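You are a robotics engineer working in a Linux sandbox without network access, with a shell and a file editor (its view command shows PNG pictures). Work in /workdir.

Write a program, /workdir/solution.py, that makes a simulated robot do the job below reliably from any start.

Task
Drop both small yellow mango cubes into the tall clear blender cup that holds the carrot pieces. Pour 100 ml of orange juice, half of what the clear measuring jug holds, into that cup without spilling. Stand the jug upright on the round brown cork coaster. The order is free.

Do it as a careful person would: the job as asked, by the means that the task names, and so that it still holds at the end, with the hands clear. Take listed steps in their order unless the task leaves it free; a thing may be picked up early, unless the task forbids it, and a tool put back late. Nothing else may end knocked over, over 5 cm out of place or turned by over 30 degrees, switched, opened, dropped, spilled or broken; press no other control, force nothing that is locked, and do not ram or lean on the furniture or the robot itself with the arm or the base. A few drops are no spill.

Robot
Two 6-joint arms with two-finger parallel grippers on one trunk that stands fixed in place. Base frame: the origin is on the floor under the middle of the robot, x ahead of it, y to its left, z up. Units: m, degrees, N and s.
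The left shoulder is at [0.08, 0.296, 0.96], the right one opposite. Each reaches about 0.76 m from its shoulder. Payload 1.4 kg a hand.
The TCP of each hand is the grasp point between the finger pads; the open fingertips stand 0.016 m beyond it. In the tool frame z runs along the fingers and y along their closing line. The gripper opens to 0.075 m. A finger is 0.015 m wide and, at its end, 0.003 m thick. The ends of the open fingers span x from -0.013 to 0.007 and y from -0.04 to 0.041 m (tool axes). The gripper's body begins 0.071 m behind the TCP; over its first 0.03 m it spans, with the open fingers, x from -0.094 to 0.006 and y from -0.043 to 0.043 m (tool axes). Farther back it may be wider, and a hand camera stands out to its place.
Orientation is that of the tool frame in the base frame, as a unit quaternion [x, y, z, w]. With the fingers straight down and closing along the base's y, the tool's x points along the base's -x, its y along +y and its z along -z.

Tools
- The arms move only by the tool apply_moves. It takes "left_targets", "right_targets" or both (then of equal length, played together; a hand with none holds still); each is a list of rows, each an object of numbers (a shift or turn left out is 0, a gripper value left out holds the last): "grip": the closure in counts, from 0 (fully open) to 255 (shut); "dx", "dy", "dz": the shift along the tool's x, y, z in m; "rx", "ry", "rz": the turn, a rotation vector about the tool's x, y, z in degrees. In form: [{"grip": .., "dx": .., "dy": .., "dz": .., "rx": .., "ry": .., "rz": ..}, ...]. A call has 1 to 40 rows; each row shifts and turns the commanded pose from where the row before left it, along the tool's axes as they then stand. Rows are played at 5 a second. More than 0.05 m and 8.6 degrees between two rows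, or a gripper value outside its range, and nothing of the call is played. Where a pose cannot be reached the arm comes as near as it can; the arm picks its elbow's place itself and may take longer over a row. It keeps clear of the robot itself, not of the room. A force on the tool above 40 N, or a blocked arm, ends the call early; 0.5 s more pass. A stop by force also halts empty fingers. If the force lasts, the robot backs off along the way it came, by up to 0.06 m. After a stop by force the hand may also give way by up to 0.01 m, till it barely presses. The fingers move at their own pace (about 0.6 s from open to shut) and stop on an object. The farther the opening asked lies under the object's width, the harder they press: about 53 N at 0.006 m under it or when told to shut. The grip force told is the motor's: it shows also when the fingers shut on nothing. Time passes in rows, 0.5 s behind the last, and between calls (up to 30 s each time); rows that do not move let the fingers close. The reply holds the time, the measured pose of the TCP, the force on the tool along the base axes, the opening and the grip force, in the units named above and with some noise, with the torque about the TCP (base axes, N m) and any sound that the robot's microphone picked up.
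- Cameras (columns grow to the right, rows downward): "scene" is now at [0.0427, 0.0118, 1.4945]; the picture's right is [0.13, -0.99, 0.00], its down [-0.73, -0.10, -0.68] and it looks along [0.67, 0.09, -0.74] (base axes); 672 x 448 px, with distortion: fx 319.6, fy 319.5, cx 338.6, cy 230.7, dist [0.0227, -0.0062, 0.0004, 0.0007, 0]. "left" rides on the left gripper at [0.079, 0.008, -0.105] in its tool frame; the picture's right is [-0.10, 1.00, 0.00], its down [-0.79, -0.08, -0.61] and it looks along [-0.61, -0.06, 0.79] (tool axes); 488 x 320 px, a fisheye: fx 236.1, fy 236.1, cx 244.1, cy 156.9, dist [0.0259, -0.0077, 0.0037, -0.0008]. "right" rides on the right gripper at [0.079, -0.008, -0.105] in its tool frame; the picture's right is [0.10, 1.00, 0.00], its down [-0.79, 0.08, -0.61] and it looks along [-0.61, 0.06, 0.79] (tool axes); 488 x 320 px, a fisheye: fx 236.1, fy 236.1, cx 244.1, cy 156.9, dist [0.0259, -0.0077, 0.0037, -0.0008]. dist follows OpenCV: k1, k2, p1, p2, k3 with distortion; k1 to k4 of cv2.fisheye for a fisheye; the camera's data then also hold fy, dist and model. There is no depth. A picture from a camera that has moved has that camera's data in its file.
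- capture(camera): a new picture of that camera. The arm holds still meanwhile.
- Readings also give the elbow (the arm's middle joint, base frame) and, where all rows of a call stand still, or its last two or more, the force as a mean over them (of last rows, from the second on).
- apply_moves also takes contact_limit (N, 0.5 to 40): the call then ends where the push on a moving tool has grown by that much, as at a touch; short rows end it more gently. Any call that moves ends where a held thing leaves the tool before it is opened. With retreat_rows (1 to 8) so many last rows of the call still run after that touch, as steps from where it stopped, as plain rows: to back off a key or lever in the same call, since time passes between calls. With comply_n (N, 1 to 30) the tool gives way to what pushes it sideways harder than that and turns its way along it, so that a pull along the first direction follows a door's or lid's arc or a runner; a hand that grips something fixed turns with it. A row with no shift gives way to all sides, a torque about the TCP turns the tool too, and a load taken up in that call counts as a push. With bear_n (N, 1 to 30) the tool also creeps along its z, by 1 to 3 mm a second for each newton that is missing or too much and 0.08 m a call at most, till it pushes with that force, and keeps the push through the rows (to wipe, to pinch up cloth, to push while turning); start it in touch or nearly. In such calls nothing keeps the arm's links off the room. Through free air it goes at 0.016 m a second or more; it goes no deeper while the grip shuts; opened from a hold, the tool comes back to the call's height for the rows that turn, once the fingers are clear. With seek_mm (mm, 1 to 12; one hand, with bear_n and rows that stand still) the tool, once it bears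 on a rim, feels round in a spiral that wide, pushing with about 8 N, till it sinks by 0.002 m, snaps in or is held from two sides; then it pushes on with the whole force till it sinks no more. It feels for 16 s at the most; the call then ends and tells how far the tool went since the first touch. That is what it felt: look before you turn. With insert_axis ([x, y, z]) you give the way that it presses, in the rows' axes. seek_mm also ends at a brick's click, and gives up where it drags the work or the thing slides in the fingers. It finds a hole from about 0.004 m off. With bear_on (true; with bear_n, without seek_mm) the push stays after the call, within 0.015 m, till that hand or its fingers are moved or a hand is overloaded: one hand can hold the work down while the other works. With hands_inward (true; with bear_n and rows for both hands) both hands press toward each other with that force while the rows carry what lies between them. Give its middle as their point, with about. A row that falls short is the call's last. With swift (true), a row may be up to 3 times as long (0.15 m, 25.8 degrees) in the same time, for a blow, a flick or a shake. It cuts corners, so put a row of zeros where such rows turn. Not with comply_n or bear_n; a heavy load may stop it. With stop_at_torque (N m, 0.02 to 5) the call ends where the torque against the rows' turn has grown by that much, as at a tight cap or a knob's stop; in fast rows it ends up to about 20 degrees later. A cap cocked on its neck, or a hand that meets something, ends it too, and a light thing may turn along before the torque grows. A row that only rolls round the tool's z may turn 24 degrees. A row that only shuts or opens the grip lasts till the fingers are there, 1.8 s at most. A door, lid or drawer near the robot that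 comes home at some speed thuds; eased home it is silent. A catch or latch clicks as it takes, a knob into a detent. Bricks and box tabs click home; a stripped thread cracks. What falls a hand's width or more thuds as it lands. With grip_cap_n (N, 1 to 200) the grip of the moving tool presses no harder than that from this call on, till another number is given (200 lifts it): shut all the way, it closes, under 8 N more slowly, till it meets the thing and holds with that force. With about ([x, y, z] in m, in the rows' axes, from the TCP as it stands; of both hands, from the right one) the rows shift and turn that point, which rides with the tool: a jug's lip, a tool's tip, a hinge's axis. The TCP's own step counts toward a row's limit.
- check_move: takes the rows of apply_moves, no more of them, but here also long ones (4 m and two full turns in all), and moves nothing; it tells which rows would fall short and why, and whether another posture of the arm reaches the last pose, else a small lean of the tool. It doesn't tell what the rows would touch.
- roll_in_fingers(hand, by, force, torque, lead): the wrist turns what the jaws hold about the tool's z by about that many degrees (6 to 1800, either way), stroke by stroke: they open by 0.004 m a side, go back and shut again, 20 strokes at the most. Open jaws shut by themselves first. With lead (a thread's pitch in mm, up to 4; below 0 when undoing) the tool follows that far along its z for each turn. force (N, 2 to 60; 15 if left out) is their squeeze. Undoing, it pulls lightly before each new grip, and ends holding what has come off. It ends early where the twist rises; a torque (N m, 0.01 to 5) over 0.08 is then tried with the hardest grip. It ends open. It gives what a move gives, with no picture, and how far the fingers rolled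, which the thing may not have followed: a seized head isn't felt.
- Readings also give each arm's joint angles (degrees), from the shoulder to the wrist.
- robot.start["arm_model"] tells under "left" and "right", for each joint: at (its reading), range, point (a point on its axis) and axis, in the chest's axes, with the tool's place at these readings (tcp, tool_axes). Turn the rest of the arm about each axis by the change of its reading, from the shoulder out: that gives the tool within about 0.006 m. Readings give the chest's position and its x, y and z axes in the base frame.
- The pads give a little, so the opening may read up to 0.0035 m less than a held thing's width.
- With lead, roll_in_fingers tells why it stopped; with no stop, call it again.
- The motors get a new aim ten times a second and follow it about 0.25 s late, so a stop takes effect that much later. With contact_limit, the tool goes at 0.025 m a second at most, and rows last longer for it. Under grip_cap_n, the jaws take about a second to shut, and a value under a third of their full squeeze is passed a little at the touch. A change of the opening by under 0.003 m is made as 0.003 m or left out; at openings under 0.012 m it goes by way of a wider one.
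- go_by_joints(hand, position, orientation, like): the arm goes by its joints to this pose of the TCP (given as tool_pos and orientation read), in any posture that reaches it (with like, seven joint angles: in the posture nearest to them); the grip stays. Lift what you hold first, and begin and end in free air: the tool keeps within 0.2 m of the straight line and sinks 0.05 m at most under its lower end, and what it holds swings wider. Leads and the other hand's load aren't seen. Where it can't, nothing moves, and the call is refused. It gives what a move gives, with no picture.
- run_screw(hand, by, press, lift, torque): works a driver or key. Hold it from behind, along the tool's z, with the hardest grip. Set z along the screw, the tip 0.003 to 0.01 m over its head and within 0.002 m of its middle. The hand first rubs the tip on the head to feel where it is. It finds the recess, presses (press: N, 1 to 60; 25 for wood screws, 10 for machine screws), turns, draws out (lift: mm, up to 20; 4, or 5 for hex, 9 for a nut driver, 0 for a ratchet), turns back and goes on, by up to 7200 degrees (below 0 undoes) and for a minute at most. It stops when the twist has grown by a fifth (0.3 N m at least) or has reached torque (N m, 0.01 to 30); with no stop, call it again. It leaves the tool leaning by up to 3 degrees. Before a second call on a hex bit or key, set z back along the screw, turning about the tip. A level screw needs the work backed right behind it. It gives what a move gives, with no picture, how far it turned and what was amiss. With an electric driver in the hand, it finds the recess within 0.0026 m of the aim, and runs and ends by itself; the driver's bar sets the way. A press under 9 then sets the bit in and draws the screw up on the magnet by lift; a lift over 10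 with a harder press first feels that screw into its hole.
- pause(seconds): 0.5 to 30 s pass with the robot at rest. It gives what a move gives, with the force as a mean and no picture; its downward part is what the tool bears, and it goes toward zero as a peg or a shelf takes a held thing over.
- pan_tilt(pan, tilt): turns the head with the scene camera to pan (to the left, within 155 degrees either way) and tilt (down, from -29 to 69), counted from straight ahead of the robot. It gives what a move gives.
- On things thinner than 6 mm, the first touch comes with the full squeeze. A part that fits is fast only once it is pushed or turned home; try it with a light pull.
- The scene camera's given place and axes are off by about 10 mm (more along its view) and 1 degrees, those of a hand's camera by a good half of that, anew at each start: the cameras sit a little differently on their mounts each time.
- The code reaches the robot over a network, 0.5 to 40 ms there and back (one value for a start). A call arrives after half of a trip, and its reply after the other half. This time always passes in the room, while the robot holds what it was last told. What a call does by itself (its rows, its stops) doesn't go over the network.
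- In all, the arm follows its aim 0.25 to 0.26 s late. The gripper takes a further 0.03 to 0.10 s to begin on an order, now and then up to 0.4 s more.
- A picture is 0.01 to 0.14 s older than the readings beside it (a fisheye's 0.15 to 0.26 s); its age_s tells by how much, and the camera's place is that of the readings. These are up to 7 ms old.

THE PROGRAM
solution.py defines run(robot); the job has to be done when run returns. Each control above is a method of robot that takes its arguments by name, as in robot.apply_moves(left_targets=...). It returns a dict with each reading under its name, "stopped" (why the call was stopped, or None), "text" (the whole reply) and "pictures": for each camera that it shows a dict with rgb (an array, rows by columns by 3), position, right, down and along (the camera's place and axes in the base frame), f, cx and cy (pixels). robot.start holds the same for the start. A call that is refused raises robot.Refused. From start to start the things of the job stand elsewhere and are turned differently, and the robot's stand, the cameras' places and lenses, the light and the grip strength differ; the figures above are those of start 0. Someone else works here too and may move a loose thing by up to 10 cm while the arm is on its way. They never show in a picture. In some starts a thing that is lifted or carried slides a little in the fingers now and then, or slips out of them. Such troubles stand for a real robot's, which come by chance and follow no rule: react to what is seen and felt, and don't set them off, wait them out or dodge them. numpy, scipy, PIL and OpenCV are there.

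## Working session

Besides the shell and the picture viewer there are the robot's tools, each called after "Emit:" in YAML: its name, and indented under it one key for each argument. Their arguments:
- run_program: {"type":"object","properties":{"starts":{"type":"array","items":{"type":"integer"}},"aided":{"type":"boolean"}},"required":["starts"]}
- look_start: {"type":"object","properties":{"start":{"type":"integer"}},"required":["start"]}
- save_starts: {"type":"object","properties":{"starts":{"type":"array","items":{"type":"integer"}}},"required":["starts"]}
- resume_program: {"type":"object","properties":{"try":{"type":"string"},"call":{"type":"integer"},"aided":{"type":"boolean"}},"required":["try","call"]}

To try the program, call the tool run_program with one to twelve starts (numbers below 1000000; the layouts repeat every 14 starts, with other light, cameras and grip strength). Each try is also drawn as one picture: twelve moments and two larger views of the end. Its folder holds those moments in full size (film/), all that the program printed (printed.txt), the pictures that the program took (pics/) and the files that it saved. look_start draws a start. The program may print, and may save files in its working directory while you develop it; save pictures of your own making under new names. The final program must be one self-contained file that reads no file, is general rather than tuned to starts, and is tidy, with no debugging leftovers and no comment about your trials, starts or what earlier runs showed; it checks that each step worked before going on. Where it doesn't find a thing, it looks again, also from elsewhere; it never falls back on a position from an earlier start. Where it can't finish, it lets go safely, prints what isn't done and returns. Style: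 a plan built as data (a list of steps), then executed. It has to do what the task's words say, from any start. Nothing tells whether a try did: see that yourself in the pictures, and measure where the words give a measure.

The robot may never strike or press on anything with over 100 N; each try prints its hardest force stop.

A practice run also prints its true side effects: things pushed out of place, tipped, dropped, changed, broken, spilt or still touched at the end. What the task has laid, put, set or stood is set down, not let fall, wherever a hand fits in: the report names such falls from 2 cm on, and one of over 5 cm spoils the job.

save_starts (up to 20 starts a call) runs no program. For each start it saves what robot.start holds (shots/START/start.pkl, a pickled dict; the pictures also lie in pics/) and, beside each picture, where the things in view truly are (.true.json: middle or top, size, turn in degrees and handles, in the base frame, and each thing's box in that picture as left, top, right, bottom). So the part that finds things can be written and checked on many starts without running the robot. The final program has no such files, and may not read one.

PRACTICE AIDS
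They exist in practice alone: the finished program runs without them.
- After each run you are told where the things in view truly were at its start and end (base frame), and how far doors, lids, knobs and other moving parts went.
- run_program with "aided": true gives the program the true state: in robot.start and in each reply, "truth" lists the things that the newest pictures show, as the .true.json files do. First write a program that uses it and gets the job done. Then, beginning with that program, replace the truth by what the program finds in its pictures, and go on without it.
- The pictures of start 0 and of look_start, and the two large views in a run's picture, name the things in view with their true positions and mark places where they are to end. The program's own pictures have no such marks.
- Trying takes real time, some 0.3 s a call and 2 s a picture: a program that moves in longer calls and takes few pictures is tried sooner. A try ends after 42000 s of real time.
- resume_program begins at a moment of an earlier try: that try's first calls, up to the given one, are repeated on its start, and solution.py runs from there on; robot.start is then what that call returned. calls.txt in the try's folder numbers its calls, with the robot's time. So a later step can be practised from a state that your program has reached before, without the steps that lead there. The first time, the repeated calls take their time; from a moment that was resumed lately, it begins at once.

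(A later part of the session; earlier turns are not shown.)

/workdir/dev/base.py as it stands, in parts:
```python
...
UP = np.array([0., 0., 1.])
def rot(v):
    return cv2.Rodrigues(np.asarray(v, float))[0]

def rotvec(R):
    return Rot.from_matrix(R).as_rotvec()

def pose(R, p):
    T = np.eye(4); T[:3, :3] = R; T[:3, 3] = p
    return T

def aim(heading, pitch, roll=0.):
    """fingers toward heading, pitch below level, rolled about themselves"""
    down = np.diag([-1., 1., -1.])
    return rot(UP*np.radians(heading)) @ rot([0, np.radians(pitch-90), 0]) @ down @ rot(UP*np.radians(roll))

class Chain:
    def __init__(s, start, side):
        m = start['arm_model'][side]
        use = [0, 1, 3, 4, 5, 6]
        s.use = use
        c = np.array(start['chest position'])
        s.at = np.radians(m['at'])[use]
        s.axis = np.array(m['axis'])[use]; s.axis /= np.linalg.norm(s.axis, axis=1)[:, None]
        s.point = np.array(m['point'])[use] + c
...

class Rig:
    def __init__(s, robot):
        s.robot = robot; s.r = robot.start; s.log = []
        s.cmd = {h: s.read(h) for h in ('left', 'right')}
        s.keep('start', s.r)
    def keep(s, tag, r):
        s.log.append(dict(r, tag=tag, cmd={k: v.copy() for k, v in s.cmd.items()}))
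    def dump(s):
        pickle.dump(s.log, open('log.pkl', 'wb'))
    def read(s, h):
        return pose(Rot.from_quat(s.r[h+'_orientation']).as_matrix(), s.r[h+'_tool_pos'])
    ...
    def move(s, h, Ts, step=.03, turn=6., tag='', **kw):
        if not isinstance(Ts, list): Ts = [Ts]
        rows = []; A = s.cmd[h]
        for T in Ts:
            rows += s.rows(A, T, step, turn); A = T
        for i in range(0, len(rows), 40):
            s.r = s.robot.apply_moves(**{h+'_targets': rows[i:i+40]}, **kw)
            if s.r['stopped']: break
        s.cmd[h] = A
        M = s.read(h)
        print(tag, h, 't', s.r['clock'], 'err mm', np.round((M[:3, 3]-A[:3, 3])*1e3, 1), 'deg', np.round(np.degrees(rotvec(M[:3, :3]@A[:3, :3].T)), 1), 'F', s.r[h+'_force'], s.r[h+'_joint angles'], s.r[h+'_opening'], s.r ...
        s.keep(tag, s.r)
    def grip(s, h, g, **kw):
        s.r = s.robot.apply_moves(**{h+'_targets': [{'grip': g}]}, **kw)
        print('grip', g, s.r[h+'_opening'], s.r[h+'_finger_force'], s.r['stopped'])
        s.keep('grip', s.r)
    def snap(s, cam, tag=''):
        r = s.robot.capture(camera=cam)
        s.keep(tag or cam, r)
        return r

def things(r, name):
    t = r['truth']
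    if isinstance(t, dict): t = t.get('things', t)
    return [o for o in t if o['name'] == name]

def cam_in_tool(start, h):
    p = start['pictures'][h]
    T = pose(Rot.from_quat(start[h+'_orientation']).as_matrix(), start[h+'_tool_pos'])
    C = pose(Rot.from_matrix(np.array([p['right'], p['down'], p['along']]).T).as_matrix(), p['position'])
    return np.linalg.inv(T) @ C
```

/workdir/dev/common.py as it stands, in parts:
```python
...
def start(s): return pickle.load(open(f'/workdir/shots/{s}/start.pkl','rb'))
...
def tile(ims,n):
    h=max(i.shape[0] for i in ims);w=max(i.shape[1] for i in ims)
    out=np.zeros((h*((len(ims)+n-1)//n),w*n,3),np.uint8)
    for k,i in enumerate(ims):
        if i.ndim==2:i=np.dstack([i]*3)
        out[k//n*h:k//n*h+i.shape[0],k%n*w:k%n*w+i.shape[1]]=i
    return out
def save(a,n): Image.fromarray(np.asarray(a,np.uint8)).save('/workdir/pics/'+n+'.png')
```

View /workdir/pics/z.png

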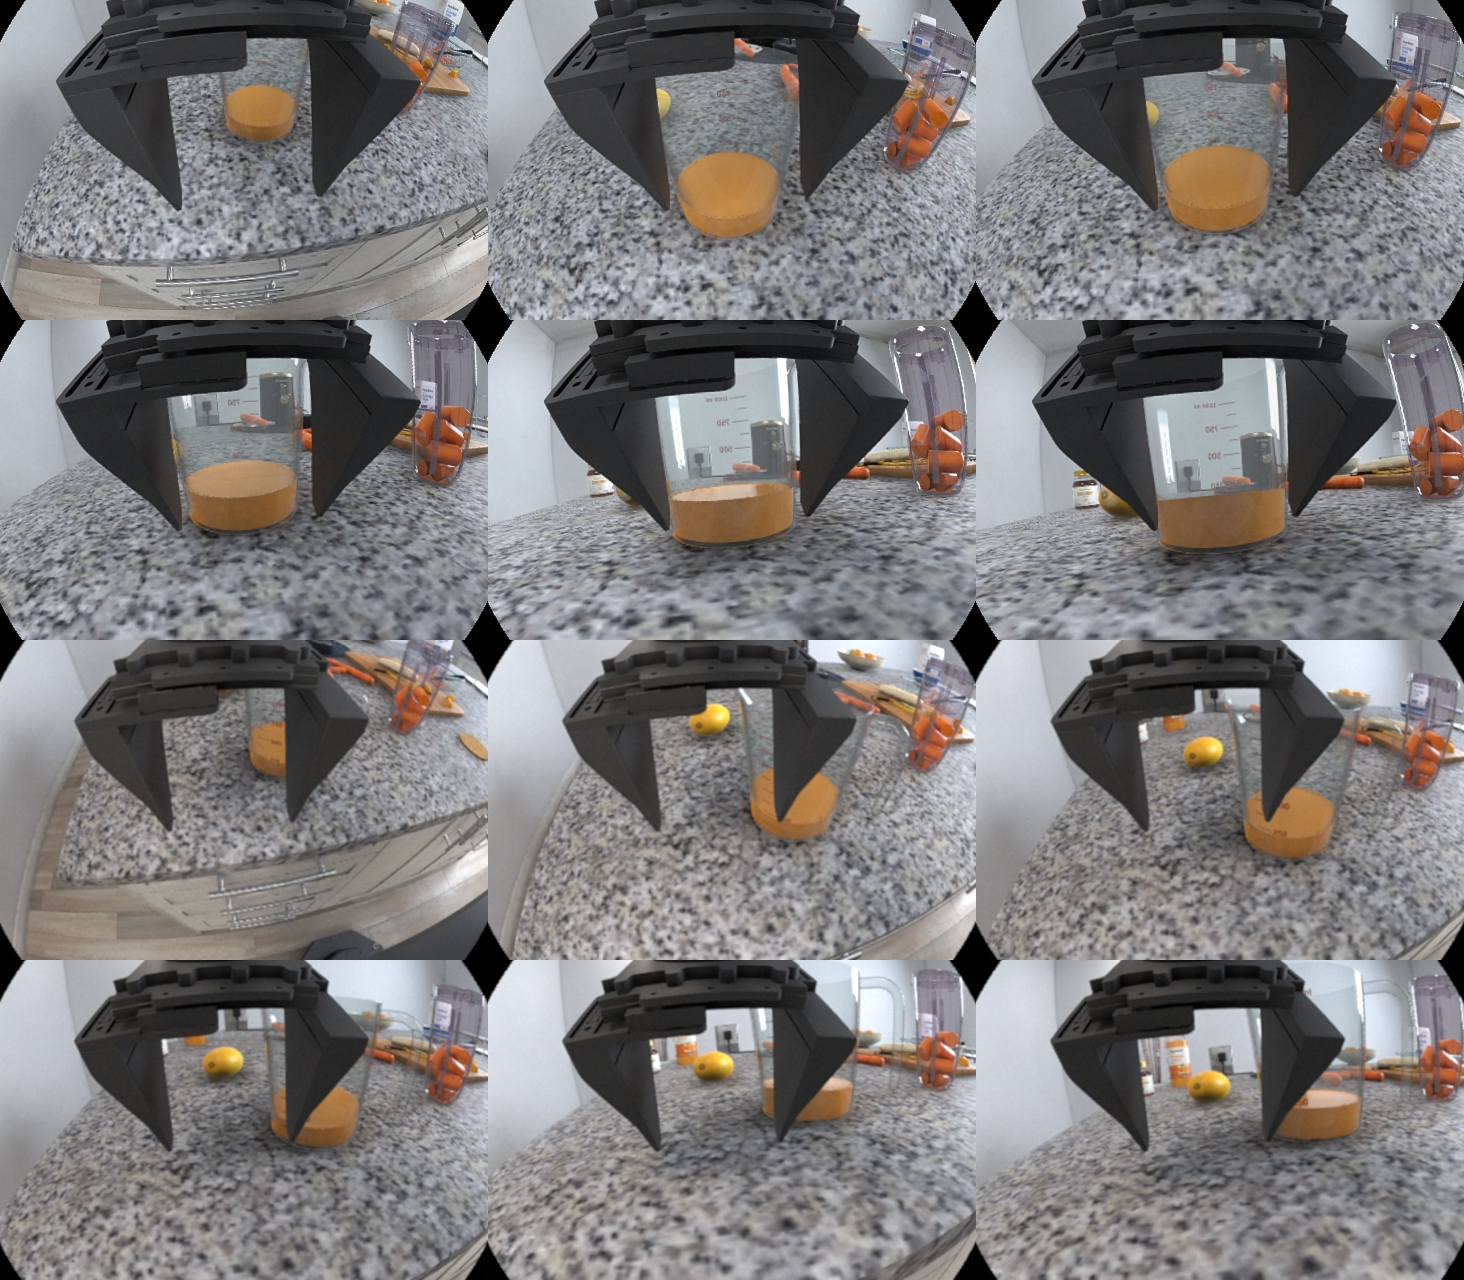

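```bash
cd /workdir/dev; cat > kin.py <<'E'
class Kin:
    """Closed-form kinematics. Angles: swing, shoulder, elbow, wrist pitch, wrist yaw, roll."""
    def __init__(s, start, side):
        m = start['arm_model'][side]
        P = np.array(m['point']) + start['chest position']; A = np.array(m['axis']); at = np.radians(m['at'])
        s.base = np.r_[P[0, :2], P[1, 2]]
        s.out = np.linalg.norm(P[1] - s.base)
        s.upper = np.linalg.norm(P[3] - P[1]); s.fore = np.linalg.norm(P[4] - P[3])
        s.crook = np.arccos((P[4, 2] - P[3, 2]) / s.fore) - at[1] - at[3]
        W = P[5] + A[5] * (A[5] @ (P[6] - P[5]))
        s.link = np.linalg.norm(W - P[4])
        s.wrist = np.array(m['tool_axes']) @ (W - m['tcp'] - start['chest position'])
        r = np.radians(m['range'])
        r[0] = np.sort(r[0] * A[0, 2]); r[5] -= np.pi / 2
        s.lo, s.hi = r[[0, 1, 3, 4, 5, 6]].T
    def ik(s, T):
        R = T[..., :3, :3]
        W = T[..., :3, 3] + R @ s.wrist - s.base
        swing = np.arctan2(W[..., 1], W[..., 0]); c, n = np.cos(swing)[..., None], np.sin(swing)[..., None]
        ahead = c * R[..., 0, :] + n * R[..., 1, :]; left = c * R[..., 1, :] - n * R[..., 0, :]
        lean = np.arctan2(-R[..., 2, 2], ahead[..., 2]) + np.pi / 2
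        yaw = np.arcsin(np.clip(left[..., 2], -1, 1)); roll = np.arctan2(left[..., 0], left[..., 1])
        r = np.hypot(W[..., 0], W[..., 1]) - s.out - s.link * np.sin(lean); z = W[..., 2] - s.link * np.cos(lean)
        k = (r * r + z * z - s.upper**2 - s.fore**2) / (2 * s.upper * s.fore)
        bend = np.arccos(np.clip(k, -1, 1))
        sh = np.arctan2(r, z) - np.arctan2(s.fore * np.sin(bend), s.upper + s.fore * np.cos(bend))
        el = bend - s.crook
        q = np.stack([swing, sh, el, lean - sh - el, yaw, roll], -1)
        room = np.minimum(np.minimum(q - s.lo, s.hi - q).min(-1), bend - np.radians(15))
        return q, np.degrees(room)
    def fk(s, q):
        Z = rot(UP * q[0]); a = np.array([q[1], q[1] + q[2] + s.crook, q[1] + q[2] + q[3]]); L = np.array([s.upper, s.fore, s.link])
        W = s.base + Z @ [s.out + L @ np.sin(a), 0, L @ np.cos(a)]
        R = Z @ rot([0, a[2], 0]) @ rot([-q[4], 0, 0]) @ rot(UP * q[5])
        return pose(R, W - R @ s.wrist)
E
python3 - <<'E'
import re
b=open('base.py').read()
b=b[:b.index('class Chain')]+open('kin.py').read()+'\nOUT=[]\ndef say(*a): OUT.append(" ".join(map(str,a)))\n\n'+b[b.index('class Rig'):]
b=b.replace("print(","say(").replace("s.keep('start', s.r)","s.keep('start', s.r); s.kin = {h: Kin(s.r, h) for h in s.cmd}")
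b=b.replace("pickle.dump(s.log, open('log.pkl', 'wb'))","pickle.dump(s.log, open('log.pkl', 'wb')); open('out.txt','w').write('\\n'.join(OUT)+'\\n')")
b=b.replace("        rows = []; A = s.cmd[h]\n","        rows = []; A = s.cmd[h]\n        q, room = s.kin[h].ik(np.array(Ts))\n        if room.min() < -.5: raise RuntimeError(f'unreachable {tag} {np.degrees(q[room.argmin()])}')\n")
b=b.replace("        s.cmd[h] = A\n","        s.cmd[h] = s.read(h) if s.r['stopped'] else A\n        if 'out of reach' in s.r['text']: raise RuntimeError(s.r['text'])\n")
b=b.replace("    def grip(","""    def jmove(s, h, T, **kw):
        k = s.kin[h]; a = k.ik(s.cmd[h])[0]; b, room = k.ik(T)
        if room < 0: raise RuntimeError(f'unreachable {kw} {np.degrees(b)}')
        n = int(np.degrees(np.abs(b-a).max())/5)+1
        s.move(h, [k.fk(a+(b-a)*i/n) for i in range(1, n)]+[T], **kw)
    def grip(""")
open('base.py','w').write(b)
E
python3 - <<'E'
from base import *
from common import *
np.set_printoptions(precision=4,suppress=True,linewidth=150)
for s in (0,5):
  d=start(s)
  for h in ('left','right'):
    k=Kin(d,h);T=pose(Rot.from_quat(d[h+'_orientation']).as_matrix(),d[h+'_tool_pos'])
    q,room=k.ik(T);print(np.degrees(q),d[h+'_joint angles'],room,np.abs(k.fk(q)-T).max(),k.wrist,k.link)
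k=Kin(d,'left')
print('feasible pitch range by radius/height')
for z in (.93,1.02,1.1,1.15,1.2,1.25,1.3):
    o=[]
    for r in (.2,.3,.4,.5,.55,.6,.65,.7):
        ps=np.arange(-40,100,2);ok=k.ik(np.array([pose(aim(0,p),[.06+r,.3,z]) for p in ps]))[1]>4
        o.append(f'{r}:{ps[ok].min()}..{ps[ok].max()}' if ok.any() else f'{r}:-')
    print(z,o)
for s in range(20):
    d=start(s);print(s,[(d['pictures'][h]['f'],cam_in_tool(d,h)[:3,3],cam_in_tool(d,h)[:3,2]) for h in ('left','right')][s%2], d['pictures']['left']['rgb'].shape)
E
```

```text
[-10.9904   4.3771  87.7209  87.855    0.3593 -10.9902] [10.9, 4.4, 0.0, 87.8, 87.8, 90.4, 10.9] 0.14495406858651158 5.468715758016884e-16 [-0.0439 -0.     -0.1663] 0.07395144282046362
[-36.1578   1.4014  90.8598  87.9155   0.4382 -35.8147] [-36.2, 1.4, 0.0, 90.8, 87.9, 89.5, -35.9] 0.08450134248680348 2.5240226575462543e-16 [-0.044   0.     -0.1663] 0.07396600736130773
[ 15.5773   7.0371 118.8678  53.1017  -0.2769  15.5749] [-15.6, 7.1, 0.0, 118.8, 53.2, 89.7, -15.6] 34.89833109105621 2.220446049250313e-16 [-0.044  -0.0001 -0.1663] 0.07396577621117179
[ -0.2127   7.9713 118.2856  53.401    0.3454  -0.3263] [-0.3, 7.9, 0.0, 118.3, 53.4, 89.6, -0.3] 34.59902135139453 5.551115123125783e-16 [-0.044   0.     -0.1662] 0.07401054464740335
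feasible pitch range by radius/height
0.93 ['0.2:24..98', '0.3:18..98', '0.4:2..92', '0.5:-4..74', '0.55:-6..64', '0.6:-12..52', '0.65:-18..42', '0.7:-28..28']
1.02 ['0.2:14..88', '0.3:-2..86', '0.4:-12..78', '0.5:-14..64', '0.55:-16..54', '0.6:-20..44', '0.65:-26..32', '0.7:-36..20']
1.1 ['0.2:0..66', '0.3:-20..70', '0.4:-24..64', '0.5:-24..50', '0.55:-26..42', '0.6:-30..32', '0.65:-36..22', '0.7:-40..10']
1.15 ['0.2:-10..54', '0.3:-36..58', '0.4:-30..56', '0.5:-30..42', '0.55:-32..34', '0.6:-36..26', '0.65:-40..16', '0.7:-40..2']
1.2 ['0.2:-26..44', '0.3:-40..48', '0.4:-38..46', '0.5:-38..32', '0.55:-40..26', '0.6:-40..16', '0.65:-40..8', '0.7:-40..-6']
1.25 ['0.2:-40..34', '0.3:-40..38', '0.4:-40..34', '0.5:-40..22', '0.55:-40..16', '0.6:-40..8', '0.65:-40..-2', '0.7:-40..-18']
1.3 ['0.2:-40..26', '0.3:-40..28', '0.4:-40..22', '0.5:-40..12', '0.55:-40..6', '0.6:-40..-2', '0.65:-40..-14', '0.7:-']
0 (236.1, array([ 0.0785,  0.009 , -0.1035]), array([-0.609 , -0.0608,  0.7908])) (320, 488, 3)
1 (236.1, array([ 0.0794, -0.0079, -0.1044]), array([-0.6082,  0.0603,  0.7915])) (320, 488, 3)
2 (236.1, array([ 0.079 ,  0.0092, -0.1037]), array([-0.6077, -0.0597,  0.7919])) (320, 488, 3)
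3 (236.1, array([ 0.0793, -0.0074, -0.1039]), array([-0.6088,  0.0607,  0.791 ])) (320, 488, 3)
4 (236.1, array([ 0.0785,  0.007 , -0.1039]), array([-0.6083, -0.0601,  0.7914])) (320, 488, 3)
5 (236.1, array([ 0.0791, -0.0082, -0.104 ]), array([-0.6116,  0.0605,  0.7889])) (320, 488, 3)
6 (236.1, array([ 0.0783,  0.0078, -0.1041]), array([-0.6092, -0.0605,  0.7907])) (320, 488, 3)
7 (236.1, array([ 0.0792, -0.0081, -0.1037]), array([-0.6103,  0.0628,  0.7897])) (320, 488, 3)
8 (236.1, array([ 0.0797,  0.0088, -0.1039]), array([-0.6091, -0.058 ,  0.791 ])) (320, 488, 3)
9 (236.1, array([ 0.0792, -0.008 , -0.1038]), array([-0.6106,  0.061 ,  0.7896])) (320, 488, 3)
10 (236.1, array([ 0.0786,  0.0072, -0.1042]), array([-0.6094, -0.0586,  0.7907])) (320, 488, 3)
11 (236.1, array([ 0.0791, -0.0074, -0.1043]), array([-0.607 ,  0.0617,  0.7923])) (320, 488, 3)
12 (236.1, array([ 0.0801,  0.0083, -0.1037]), array([-0.6081, -0.0585,  0.7917])) (320, 488, 3)
13 (236.1, array([ 0.079 , -0.0073, -0.1039]), array([-0.6092,  0.0598,  0.7908])) (320, 488, 3)
14 (236.1, array([ 0.0806,  0.0076, -0.1035]), array([-0.6106, -0.0613,  0.7896])) (320, 488, 3)
15 (236.1, array([ 0.0793, -0.0082, -0.1039]), array([-0.6089,  0.0599,  0.791 ])) (320, 488, 3)
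16 (236.1, array([ 0.0803,  0.008 , -0.1043]), array([-0.6083, -0.062 ,  0.7912])) (320, 488, 3)
17 (236.1, array([ 0.0796, -0.0081, -0.1041]), array([-0.6093,  0.0596,  0.7907])) (320, 488, 3)
18 (236.1, array([ 0.0791,  0.0067, -0.1038]), array([-0.6097, -0.0614,  0.7902])) (320, 488, 3)
19 (236.1, array([ 0.0788, -0.0077, -0.1039]), array([-0.608 ,  0.0584,  0.7918])) (320, 488, 3)
```

```bash
cd /workdir; cat > dev/e1.py <<'E'
def dirv(a): return np.array([np.cos(np.radians(a)), np.sin(np.radians(a)), 0])
def run(robot):
    g = Rig(robot)
    try:
        j = things(robot.start, 'measuring jug')[0]
        c = np.array(j['centre']); hd = np.array(j['handles'][0]); u = (hd-c); u[2] = 0; u /= np.linalg.norm(u)
        ax = c - .02*u; ax[2] = 0
        for h, sg in (('left', 1), ('right', -1)):
            T = g.cmd[h].copy()
            if T[2, 3] < 1:
                T[2, 3] = 1.02; T[0, 3] = .28; g.move(h, T, tag='rise')
            g.grip(h, 255); g.snap(h, 'shut')
            g.jmove(h, pose(aim(sg*60, 55), [.06, .3*sg, 1.13] + .26*dirv(sg*60)), tag='park')
            g.snap(h)
        robot.pan_tilt(pan=0, tilt=48)
        g.snap('scene')
        hdg = np.degrees(np.arctan2(ax[1]-.3, ax[0]-.06)); f = dirv(hdg); l = dirv(hdg+90)
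        for back, side, z, pitch in [(.1, .06, 1.12, 58), (0.02, .08, 1.10, 55), (.1, .08, 1.1, 65), (.13, .1, 1.05, 65), (.14, .1, .99, 45), (.14, .1, .96, 38), (.14, 0, .96, 38)]:
            g.jmove('left', pose(aim(hdg, pitch), ax-back*f+side*l+z*UP), tag='look')
            g.snap('left')
        g.grip('left', 0); g.snap('left'); g.snap('scene')
        for p, hh, pitch in [([.4, -.3, 1.1], 0, 60), ([.5, -.25, 1.05], 10, 55), ([.58, -.25, 1.0], 5, 50), ([.42, -.15, 1.0], 30, 45), ([.36, -.0, .98], 60, 38)]:
            g.jmove('right', pose(aim(hh, pitch), p), tag='look'); g.snap('right')
        g.snap('scene')
    finally:
        g.dump()
E
cat dev/base.py dev/e1.py > solution.py; cd dev; python3 -c "
from common import *
save(tile([cv2.resize(start(s)['pictures'][h]['rgb'][::-1,::-1],None,fx=.75,fy=.75,interpolation=cv2.INTER_AREA) for s in (1,5,7,9,10,13) for h in ('left','right')],4),'z')"
```

```text
(no output)
```

View /workdir/pics/z.png

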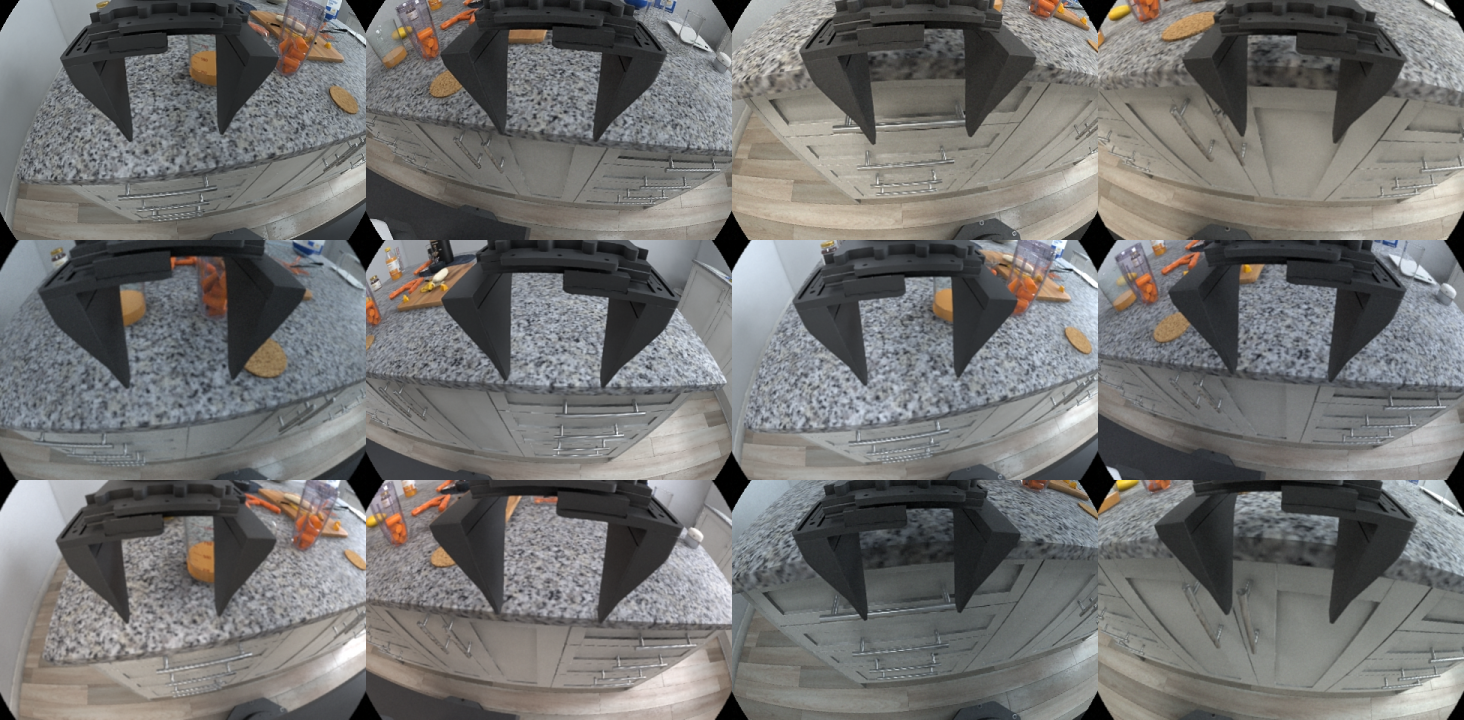

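Emit:
run_program:
  starts: [2]
  aided: true

```text
start 2: the program ran to its end; ended at 38 s after 38 calls; force stops 0; side effects: none; picture: runs/003_start2/film.png
truly, at the start (base frame, m): mango piece middle [0.603, -0.109, 0.933], turned 162.0 degrees; blender cup middle [0.53, -0.001, 0.995], turned -90.0 degrees; mango piece middle [0.652, -0.312, 0.932], turned 12.0 degrees; measuring jug middle [0.511, 0.273, 0.972], turned 75.0 degrees; coaster middle [0.355, -0.218, 0.903], turned 92.0 degrees; top island utensil unit drawer middle [0.552, 0.33, 0.78], slid to 0.0 (shut 0.0, open 0.475); carrot piece middle [0.521, 0.004, 0.938], turned -39.0 degrees; carrot piece middle [0.548, 0.01, 0.964], turned 22.0 degrees; carrot piece middle [0.523, -0.007, 0.961], turned -5.0 degrees; carrot piece middle [0.523, -0.014, 0.985], turned 64.0 degrees; carrot piece middle [0.522, -0.001, 0.915], turned 5.0 degrees; carrot piece middle [0.544, 0.003, 0.914], turned 5.0 degrees; carrot piece middle [0.542, -0.016, 0.941], turned 12.0 degrees; mango middle [0.729, 0.352, 0.926], turned -21.0 degrees
truly, at the end (base frame, m): mango piece middle [0.603, -0.109, 0.933], turned 162.0 degrees; blender cup middle [0.53, -0.001, 0.995], turned -90.0 degrees; mango piece middle [0.652, -0.312, 0.932], turned 12.0 degrees; measuring jug middle [0.511, 0.273, 0.972], turned 75.0 degrees; coaster middle [0.355, -0.218, 0.903], turned 92.0 degrees; carrot piece middle [0.523, -0.014, 0.985], turned 64.0 degrees; carrot piece middle [0.523, -0.007, 0.961], turned -5.0 degrees; carrot piece middle [0.521, 0.004, 0.938], turned -39.0 degrees; carrot piece middle [0.522, -0.001, 0.915], turned 5.0 degrees; carrot piece middle [0.542, -0.016, 0.941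], turned 12.0 degrees; carrot piece middle [0.548, 0.01, 0.964], turned 22.0 degrees; carrot piece middle [0.544, 0.003, 0.914], turned 5.0 degrees; top island utensil unit drawer middle [0.552, 0.33, 0.78], slid to 0.0 (shut 0.0, open 0.475); mango middle [0.729, 0.352, 0.926], turned -21.0 degrees; second island utensil unit drawer middle [0.552, 0.33, 0.636], slid to 0.0 (shut 0.0, open 0.475); banana peel middle [0.732, -0.166, 0.936], turned -90.0 degrees
truly, parts that move: top island utensil unit drawer slides from 0 (shut) to 475 (open) mm: 0 at the start, 0 to 0 on the way, 0 at the end; second island utensil unit drawer slides from 0 (shut) to 475 (open) mm: 0 at the start, 0 to 0 on the way, 0 at the end
```

```bash
cd /workdir; cut -c1-170 runs/003_start2/out.txt; cd dev; python3 -c "
from common import *
L=pickle.load(open(f'../runs/003_start2/log.pkl','rb'))
ims=[r['pictures'][h]['rgb'][::-1,::-1] for r in L for h in ('left','right') if r['tag']==h]
save(tile(ims[2:],3)[:1280],'z')
print([r['taken'] for r in L if 'taken' in r][:2])
"
```

```text
grip 255 0.0 41.8 None
park left t 4.3 err mm [-0.4 -0.6 -4.7] deg [-1.1  0.8 -0. ] F [0.8, -1.4, -4.1] [-59.9, -15.4, 0.0, 86.7, 75.0, 90.1, -0.1] 0.0 None []
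grip 255 0.0 42.6 None
park right t 9.3 err mm [-0.5  2.  -4. ] deg [0.9 0.6 0.4] F [0.5, 1.0, -4.4] [-60.0, -15.8, 0.0, 87.0, 74.9, 89.8, -0.4] 0.0 None []
look left t 15.4 err mm [-3.4  2.3 -0.6] deg [0.  0.3 0.6] F [-4.5, -0.7, -5.1] [-5.9, 5.2, 0.0, 69.1, 74.6, 84.1, -9.5] 0.0 None []
look left t 16.6 err mm [-4.1 -0.3  0.1] deg [-0.   0.7  0. ] F [-9.0, -1.8, -5.5] [-6.3, 20.0, 0.0, 56.4, 69.8, 83.1, -10.1] 0.0 None []
look left t 17.8 err mm [ 1.5 -1.2 -3.2] deg [-0.3 -0.2 -0.1] F [5.4, 0.6, 4.8] [-8.1, 11.7, 0.0, 65.0, 78.8, 83.8, -12.7] 0.0 None []
look left t 19.4 err mm [ 0.  -0.3 -1.9] deg [0.1 0.5 0.2] F [4.6, -0.1, 2.6] [-13.0, 2.7, 0.0, 86.9, 67.1, 82.3, -17.3] 0.0 None []
look left t 21.6 err mm [ 1.1 -0.2 -0.3] deg [ 0.   0.4 -0. ] F [3.6, 0.6, 3.2] [-18.1, -16.7, 0.0, 124.7, 30.0, 73.4, -17.6] 0.0 None []
look left t 23.0 err mm [-0.   0.4  0.6] deg [ 0.3  0.7 -0.1] F [2.5, -0.8, 2.3] [-20.0, -20.2, 0.0, 137.6, 14.2, 70.0, -17.2] 0.0 None []
look left t 24.8 err mm [0.6 0.1 0.6] deg [ 0.   0.1 -0.2] F [3.4, 1.2, 2.3] [5.8, -27.0, 0.0, 142.6, 12.5, 89.8, -0.2] 0.0 None []
grip 0 0.0749 0.0 None
look right t 29.3 err mm [-3.2 -0.9  0.4] deg [ 0.3  0.3 -0.3] F [-5.6, 0.1, -5.5] [-0.3, 1.7, 0.0, 76.9, 71.8, 89.7, 0.0] 0.0 None []
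look right t 31.6 err mm [-2.1 -1.1 -0.4] deg [-0.   0.4 -0.5] F [6.3, 0.5, 3.2] [5.9, 16.6, 0.0, 73.6, 55.3, 88.0, -3.0] 0.0 None []
look right t 33.4 err mm [-2.6  1.9  4. ] deg [-0.  -0.1  0.5] F [4.7, 0.8, 2.6] [5.8, 28.9, 0.0, 69.1, 41.8, 90.1, 0.2] 0.0 None []
look right t 35.8 err mm [ 0.2 -0.3 -1.3] deg [-0.2  0.5 -0.3] F [5.1, 2.4, 3.9] [20.6, -3.6, 0.0, 112.4, 27.1, 83.6, -6.4] 0.0 None []
look right t 38.0 err mm [ 1.2 -2.   4.9] deg [ 0.1 -0.3 -0.6] F [2.0, 1.1, 1.3] [40.0, 0.1, 0.0, 116.3, 13.1, 74.8, -12.3] 0.0 None []
['', '']
```

View /workdir/pics/z.png

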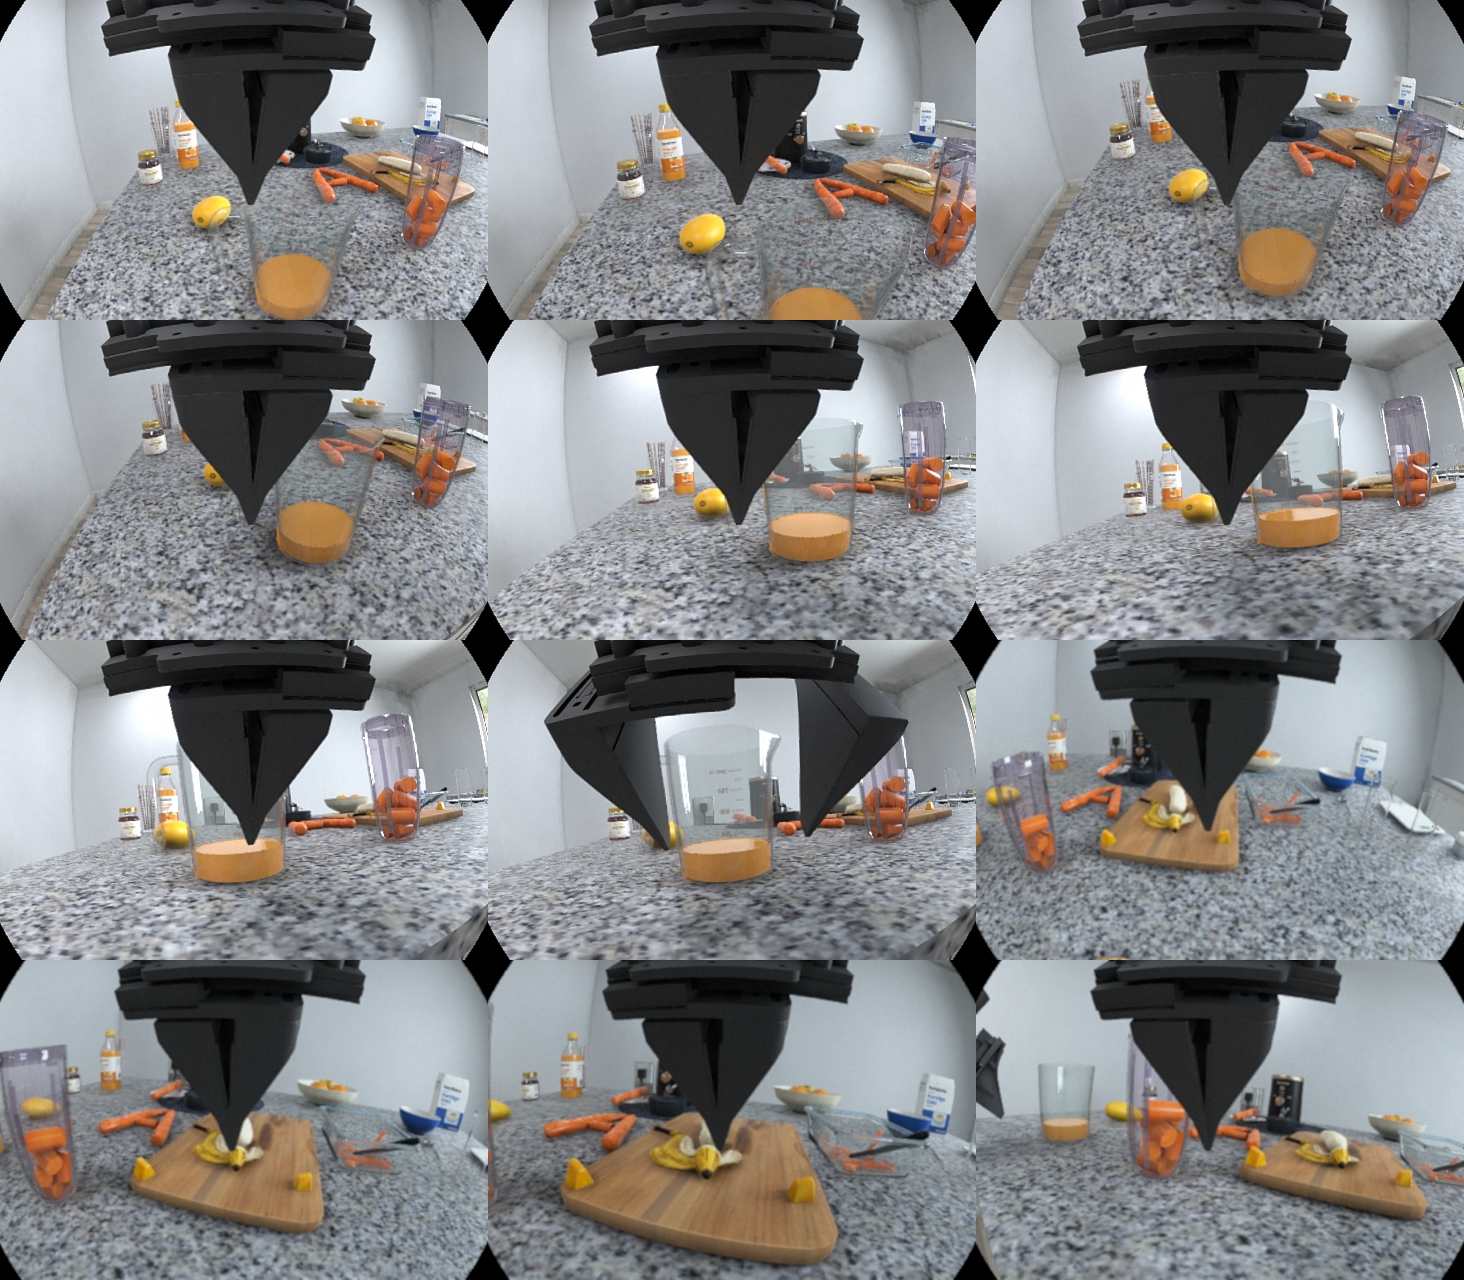

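```bash
cd /workdir/dev; cat > vis.py <<'E'
from base import *
from scipy.optimize import least_squares
from scipy import ndimage as ndi
TABLE = .9

def blur(a, s): return cv2.GaussianBlur(a, (0, 0), s)
def nudge(T, v): return pose(rot(v[3:]) @ T[:3, :3], T[:3, 3] + v[:3])
def gap(A, B): return np.r_[A[:3, 3] - B[:3, 3], rotvec(A[:3, :3] @ B[:3, :3].T)]
def put(T, X): return np.asarray(X) @ T[:3, :3].T + T[:3, 3]
inv = np.linalg.inv

class View:
    def __init__(s, pic):
        s.rgb = np.asarray(pic['rgb'], np.float32)
        s.fisheye = pic['model'] == 'fisheye'
        s.f = np.array([pic['f'], pic['fy']]); s.c = np.array([pic['cx'], pic['cy']]); s.dist = np.array(pic['dist'], float)
        s.told = pose(Rot.from_matrix(np.array([pic['right'], pic['down'], pic['along']]).T).as_matrix(), pic['position'])
        s.T = s.told.copy()
        s.grey = s.rgb.mean(2)
        soft = blur(s.rgb, 1.5)
        chroma = (soft.max(2) - soft.min(2)) / (soft.max(2) + 20)
        dark = cv2.morphologyEx((soft.max(2) < 72).astype(np.uint8), cv2.MORPH_OPEN, np.ones((9, 9), np.uint8))
        s.stone = cv2.erode(((chroma < .27) & (dark == 0)).astype(np.float32), np.ones((5, 5), np.uint8))
    def pixels(s, X, T=None):
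        T = s.T if T is None else T
        x, y, z = np.moveaxis((np.asarray(X) - T[:3, 3]) @ T[:3, :3], -1, 0); d = s.dist
        if s.fisheye:
            r = np.hypot(x, y) + 1e-9; a = np.minimum(np.arctan2(r, z), 1.5); b = a * a
            k = a * (1 + b * (d[0] + b * (d[1] + b * (d[2] + b * d[3])))) / r
            return np.stack([x * k, y * k], -1) * s.f + s.c
        z = np.maximum(z, .5 * np.hypot(x, y) + 1e-9); x, y = x / z, y / z; b = x * x + y * y
        k = 1 + b * (d[0] + b * (d[1] + b * d[4])) + 2 * (d[2] * y + d[3] * x)
        return np.stack([x * k + d[3] * b, y * k + d[2] * b], -1) * s.f + s.c
    def rays(s, uv):
        K = np.array([[s.f[0], 0, s.c[0]], [0, s.f[1], s.c[1]], [0, 0, 1]])
        n = (cv2.fisheye if s.fisheye else cv2).undistortPoints(np.asarray(uv, float).reshape(-1, 1, 2), K, s.dist).reshape(-1, 2)
        d = np.c_[n, np.ones(len(n))]
        return d / np.linalg.norm(d, axis=1)[:, None]
    def onto(s, uv, z=TABLE): return hit(s.T, s.rays(uv), z)

def hit(T, rays, z=TABLE):
    d = rays @ T[:3, :3].T
    return T[:3, 3] + d * ((z - T[2, 3]) / np.minimum(d[:, 2], -1e-3))[:, None]

def sample(img, uv):
    m = np.asarray(uv, np.float32)
    out = cv2.remap(img, m.reshape(-1, m.shape[-2], 2), None, cv2.INTER_LINEAR)
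    return out.reshape(m.shape[:-1] + img.shape[2:])

CELL = .002
GRID = np.stack(np.broadcast_arrays(np.arange(.26, 1.1, CELL)[:, None], np.arange(-.8, .9, CELL), TABLE), -1).astype(np.float32)

def grain(v):
    uv = v.pixels(GRID)
    d = GRID - v.T[:3, 3]
    ok = (sample(v.stone, uv) > .9) & ((d * d).sum(-1) / -d[..., 2] / v.f[0] < .009)
    w = ok.astype(np.float32)
    g = sample(v.grey, uv) * w
    g = (blur(g, 1.1) / (blur(w, 1.1) + 1e-4) - blur(g, 4) / (blur(w, 4) + 1e-4)) * w
    return g / np.sqrt(blur(g * g, 8) + 4), w

def ties(a, ga, b, gb, reach, half=12, least=.5):
    """rays of two views that meet the same speckles"""
    (A, wa), (B, wb) = ga, gb
    full = cv2.blur(wa * wb, (2 * half + 1,) * 2) > .8
    B = np.pad(B, reach + half); A = np.pad(A, half); P, Q = [], []
    cells = np.argwhere(full[::6, ::6]) * 6
    for i, j in cells[::len(cells) // 500 + 1]:
        m = cv2.matchTemplate(B[i:i + 2 * (half + reach) + 1, j:j + 2 * (half + reach) + 1], A[i:i + 2 * half + 1, j:j + 2 * half + 1], cv2.TM_CCORR)
        _, top, _, (x, y) = cv2.minMaxLoc(m)
        norm = np.linalg.norm(A[i:i + 2 * half + 1, j:j + 2 * half + 1]) * np.linalg.norm(B[i + y:i + y + 2 * half + 1, j + x:j + x + 2 * half + 1])
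        if top > least * norm and 0 < x < 2 * reach and 0 < y < 2 * reach:
            dy = (m[y + 1, x] - m[y - 1, x]) / (2 * (2 * top - m[y + 1, x] - m[y - 1, x]) + 1e-9)
            dx = (m[y, x + 1] - m[y, x - 1]) / (2 * (2 * top - m[y, x + 1] - m[y, x - 1]) + 1e-9)
            P.append(GRID[i, j]); Q.append(GRID[i, j] + CELL * np.array([y + dy - reach, x + dx - reach, 0]))
    return np.array(P).reshape(-1, 3), np.array(Q).reshape(-1, 3)

def locate(v, ref, gref, spread=(.015, .07), verbose=False):
    T0 = v.T.copy(); w = 1 / np.repeat(spread, 3); best = None
    side = np.cross(UP, T0[:3, 2]); side /= np.linalg.norm(side)
    for dz, dp in [(0, 0), (0, .05), (0, -.05), (-.012, 0), (.012, 0), (-.012, .05), (.012, -.05), (0, .1), (0, -.1)]:
        v.T = nudge(T0, np.r_[0, 0, dz, side * dp])
        for reach in (20, 8, 3, 3):
            P, Q = ties(v, grain(v), ref, gref, reach, least=.45 if reach > 3 else .55)
            if len(P) < 12: break
            if reach > 3:
                keep = cv2.findHomography(P[:, :2], Q[:, :2], cv2.RANSAC, .003)[1].ravel() > 0
                P, Q = P[keep], Q[keep]
                if len(P) < 12: break
            rays = v.rays(v.pixels(P))
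            def res(x):
                T = nudge(T0, x); d = (Q - T[:3, 3]) @ T[:3, :3]; L = np.linalg.norm(d, axis=1)[:, None]
                return np.r_[((d - rays * L) / (.0004 + .001 * L)).ravel(), x * w * 2]
            fit = least_squares(res, gap(v.T, T0), loss='cauchy', f_scale=2, x_scale=1 / w)
            v.T = nudge(T0, fit.x)
            good = np.linalg.norm(fit.fun[:-6].reshape(-1, 3), axis=1) < 2.5
            if verbose: print('   ', dz, dp, reach, len(P), good.sum(), np.round(fit.x * [1e3, 1e3, 1e3, 57.3, 57.3, 57.3], 1), np.median(np.abs(fit.fun)).round(2))
        else:
            if good.sum() > 40 and good.mean() > .6: return rays[good], ref.rays(ref.pixels(Q[good]))
    v.T = T0

def level(ref, found):
    """tilt of the scene camera from views of the same flat top"""
    def res(x):
        S = nudge(ref.told, x[:6]); out = [x[:6] / np.repeat([.008, .012], 3)]
        for (v, (ra, rb)), y in zip(found, x[6:].reshape(-1, 6)):
            T = nudge(v.told, y); d = (hit(S, rb) - T[:3, 3]) @ T[:3, :3]; L = np.linalg.norm(d, axis=1)[:, None]
            out += [((d / L - ra) / (.0004 / v.range + .001)).ravel(), y / np.repeat([.01, .05], 3)]
        return np.concatenate(out)
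    for v, (ra, rb) in found: v.range = np.linalg.norm(hit(ref.T, rb) - v.T[:3, 3], axis=1)[:, None]
    x = least_squares(res, np.concatenate([gap(v.T, v.told) for v in [ref] + [v for v, _ in found]])).x
    for v, y in zip([ref] + [v for v, _ in found], x.reshape(-1, 6)): v.T = nudge(v.told, y)
E
cat > t1.py <<'E'
from vis import *
from common import tile,save,thing
np.set_printoptions(precision=1,suppress=True,linewidth=150)
U=np.array([1e3]*3+[57.3]*3)
L=pickle.load(open('../runs/003_start2/log.pkl','rb'))
ref=View([r for r in L if r['tag']=='scene'][0]['pictures']['scene']);g=grain(ref)
found=[]
for r in L[1:]:
    for h,p in r['pictures'].items():
        if h!='scene':
            v=View(p);t=time.time();m=locate(v,ref,g,verbose=len(found)<2);v.h=h;v.cmd=r['cmd'][h]
            print(h,m and len(m[0]),gap(v.T,v.told)*U,round(time.time()-t,1))
            if m: found.append((v,m))
level(ref,found)
print(gap(ref.T,ref.told)*U)
for v,_ in found: print(v.h,gap(v.T,v.told)*U, v.told[:3,3]*1e3)
pickle.dump((ref,found),open('v2.pkl','wb'))
save(tile([sample(v.rgb,v.pixels(GRID))[::-1,::-1][100:,100:-100] for v in (ref,found[4][0],found[9][0],found[-4][0])],2),'z')
E
python3 t1.py
```

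```text
    0 0 20 321 287 [ -3.2   5.7 -11.   -0.1  -2.4   1.6] 0.56
    0 0 8 341 312 [ -3.2   5.8 -11.2  -0.1  -2.5   1.6] 0.55
    0 0 3 332 305 [ -3.2   5.8 -11.1  -0.1  -2.5   1.6] 0.54
    0 0 3 337 315 [ -3.2   5.8 -11.1  -0.1  -2.5   1.6] 0.54
left 315 [ -3.2   5.8 -11.1  -0.1  -2.5   1.6] 0.4
    0 0 20 159 159 [-15.8  22.7  -4.8   0.2  -1.9   1.3] 0.19
    0 0 8 268 268 [-15.5  23.3  -4.9   0.2  -1.8   1.3] 0.16
    0 0 3 258 255 [-15.5  23.6  -5.1   0.1  -1.9   1.3] 0.15
    0 0 3 258 254 [-15.5  23.7  -5.1   0.1  -1.9   1.3] 0.15
left 254 [-15.5  23.7  -5.1   0.1  -1.9   1.3] 0.4
right 343 [  7.5 -13.1   7.6  -1.9   1.1   1.2] 0.4
right 448 [ -1.1 -15.6   9.2  -0.4   1.2   0.1] 0.4
left 399 [-1.8  7.5 -1.3 -0.4 -2.3  2.1] 0.5
left 327 [-2.1  7.9 -0.3 -0.4 -2.2  1.7] 0.4
left 383 [-0.2  5.9 -3.  -0.4 -2.6  1.6] 0.4
left 357 [-2.5  5.3 -3.9 -0.1 -2.3  1.6] 0.4
left 303 [-3.   3.   5.2  0.  -2.   1.8] 0.4
left 325 [-4.2  2.2  7.5  0.1 -1.9  1.6] 0.3
left 321 [-1.3  5.4  9.  -0.2 -2.   1.5] 0.3
left 318 [-2.   3.3  8.2 -0.2 -2.2  1.9] 0.4
right 406 [ 7.4 -3.   9.5 -2.   0.1  0.2] 0.4
right 404 [ 8.   1.8  7.8 -2.2  0.8  0.1] 0.4
right 437 [ 8.2  3.9  6.2 -1.8  1.2  0.6] 0.5
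right 380 [ 7.2  4.3  6.2 -1.7  0.1 -0.5] 0.4
right 264 [ 2.   9.3  5.4 -1.8 -0.7 -0.5] 0.4
[  3.1 -10.9  -8.5   1.    0.1  -0.7]
left [ 0.3 -0.2 -9.7  0.3 -2.2  0.7] [ 226.4  308.6 1136.9]
left [-10.4  17.3   0.    0.7  -1.4   0.7] [ 120.7  422.6 1167.6]
right [ 2.8 -3.1 -4.2 -1.5  0.9  0.5] [ 157.5 -469.1 1138.2]
right [-5.  -9.7 -2.2  0.2  0.9 -0.3] [ 119.2 -420.2 1168.1]
left [ 1.1 -0.2  1.8  0.1 -1.9  1.3] [ 288.4  346.5 1165.8]
left [ 0.4 -0.5  2.8  0.1 -1.8  0.8] [ 367.5  356.8 1141. ]
left [ 3.2 -1.7  0.3  0.1 -2.2  0.7] [ 301.5  363.7 1156.5]
left [ 1.5 -0.9 -0.9  0.3 -1.9  0.7] [ 272.9  386.9 1109.4]
left [ 0.4 -1.7  7.1  0.3 -1.8  0.9] [ 249.4  389.9 1007.9]
left [-0.7 -2.4  8.6  0.2 -1.8  0.7] [247.5 390.9 963.2]
left [ 1.1  0.5  9.7 -0.1 -1.8  0.6] [237.6 291.  961.8]
left [ 0.3 -1.6  8.8 -0.1 -2.   1. ] [237.6 291.  961.8]
right [ 1.3 -0.1  0.1 -1.6 -0.  -0.7] [ 276.  -308.6 1151.4]
right [-0.1  3.1  0.5 -1.8  0.6 -0.9] [ 376.4 -279.5 1090.1]
right [-1.4  4.9  1.1 -1.5  1.  -0.5] [ 450.6 -268.6 1032.1]
right [ 1.7  5.2  2.  -1.4 -0.1 -1.5] [ 310.9 -221.2 1017. ]
right [-1.5  8.1  2.7 -1.6 -0.8 -1.5] [ 300.7 -119.3  986.2]
```

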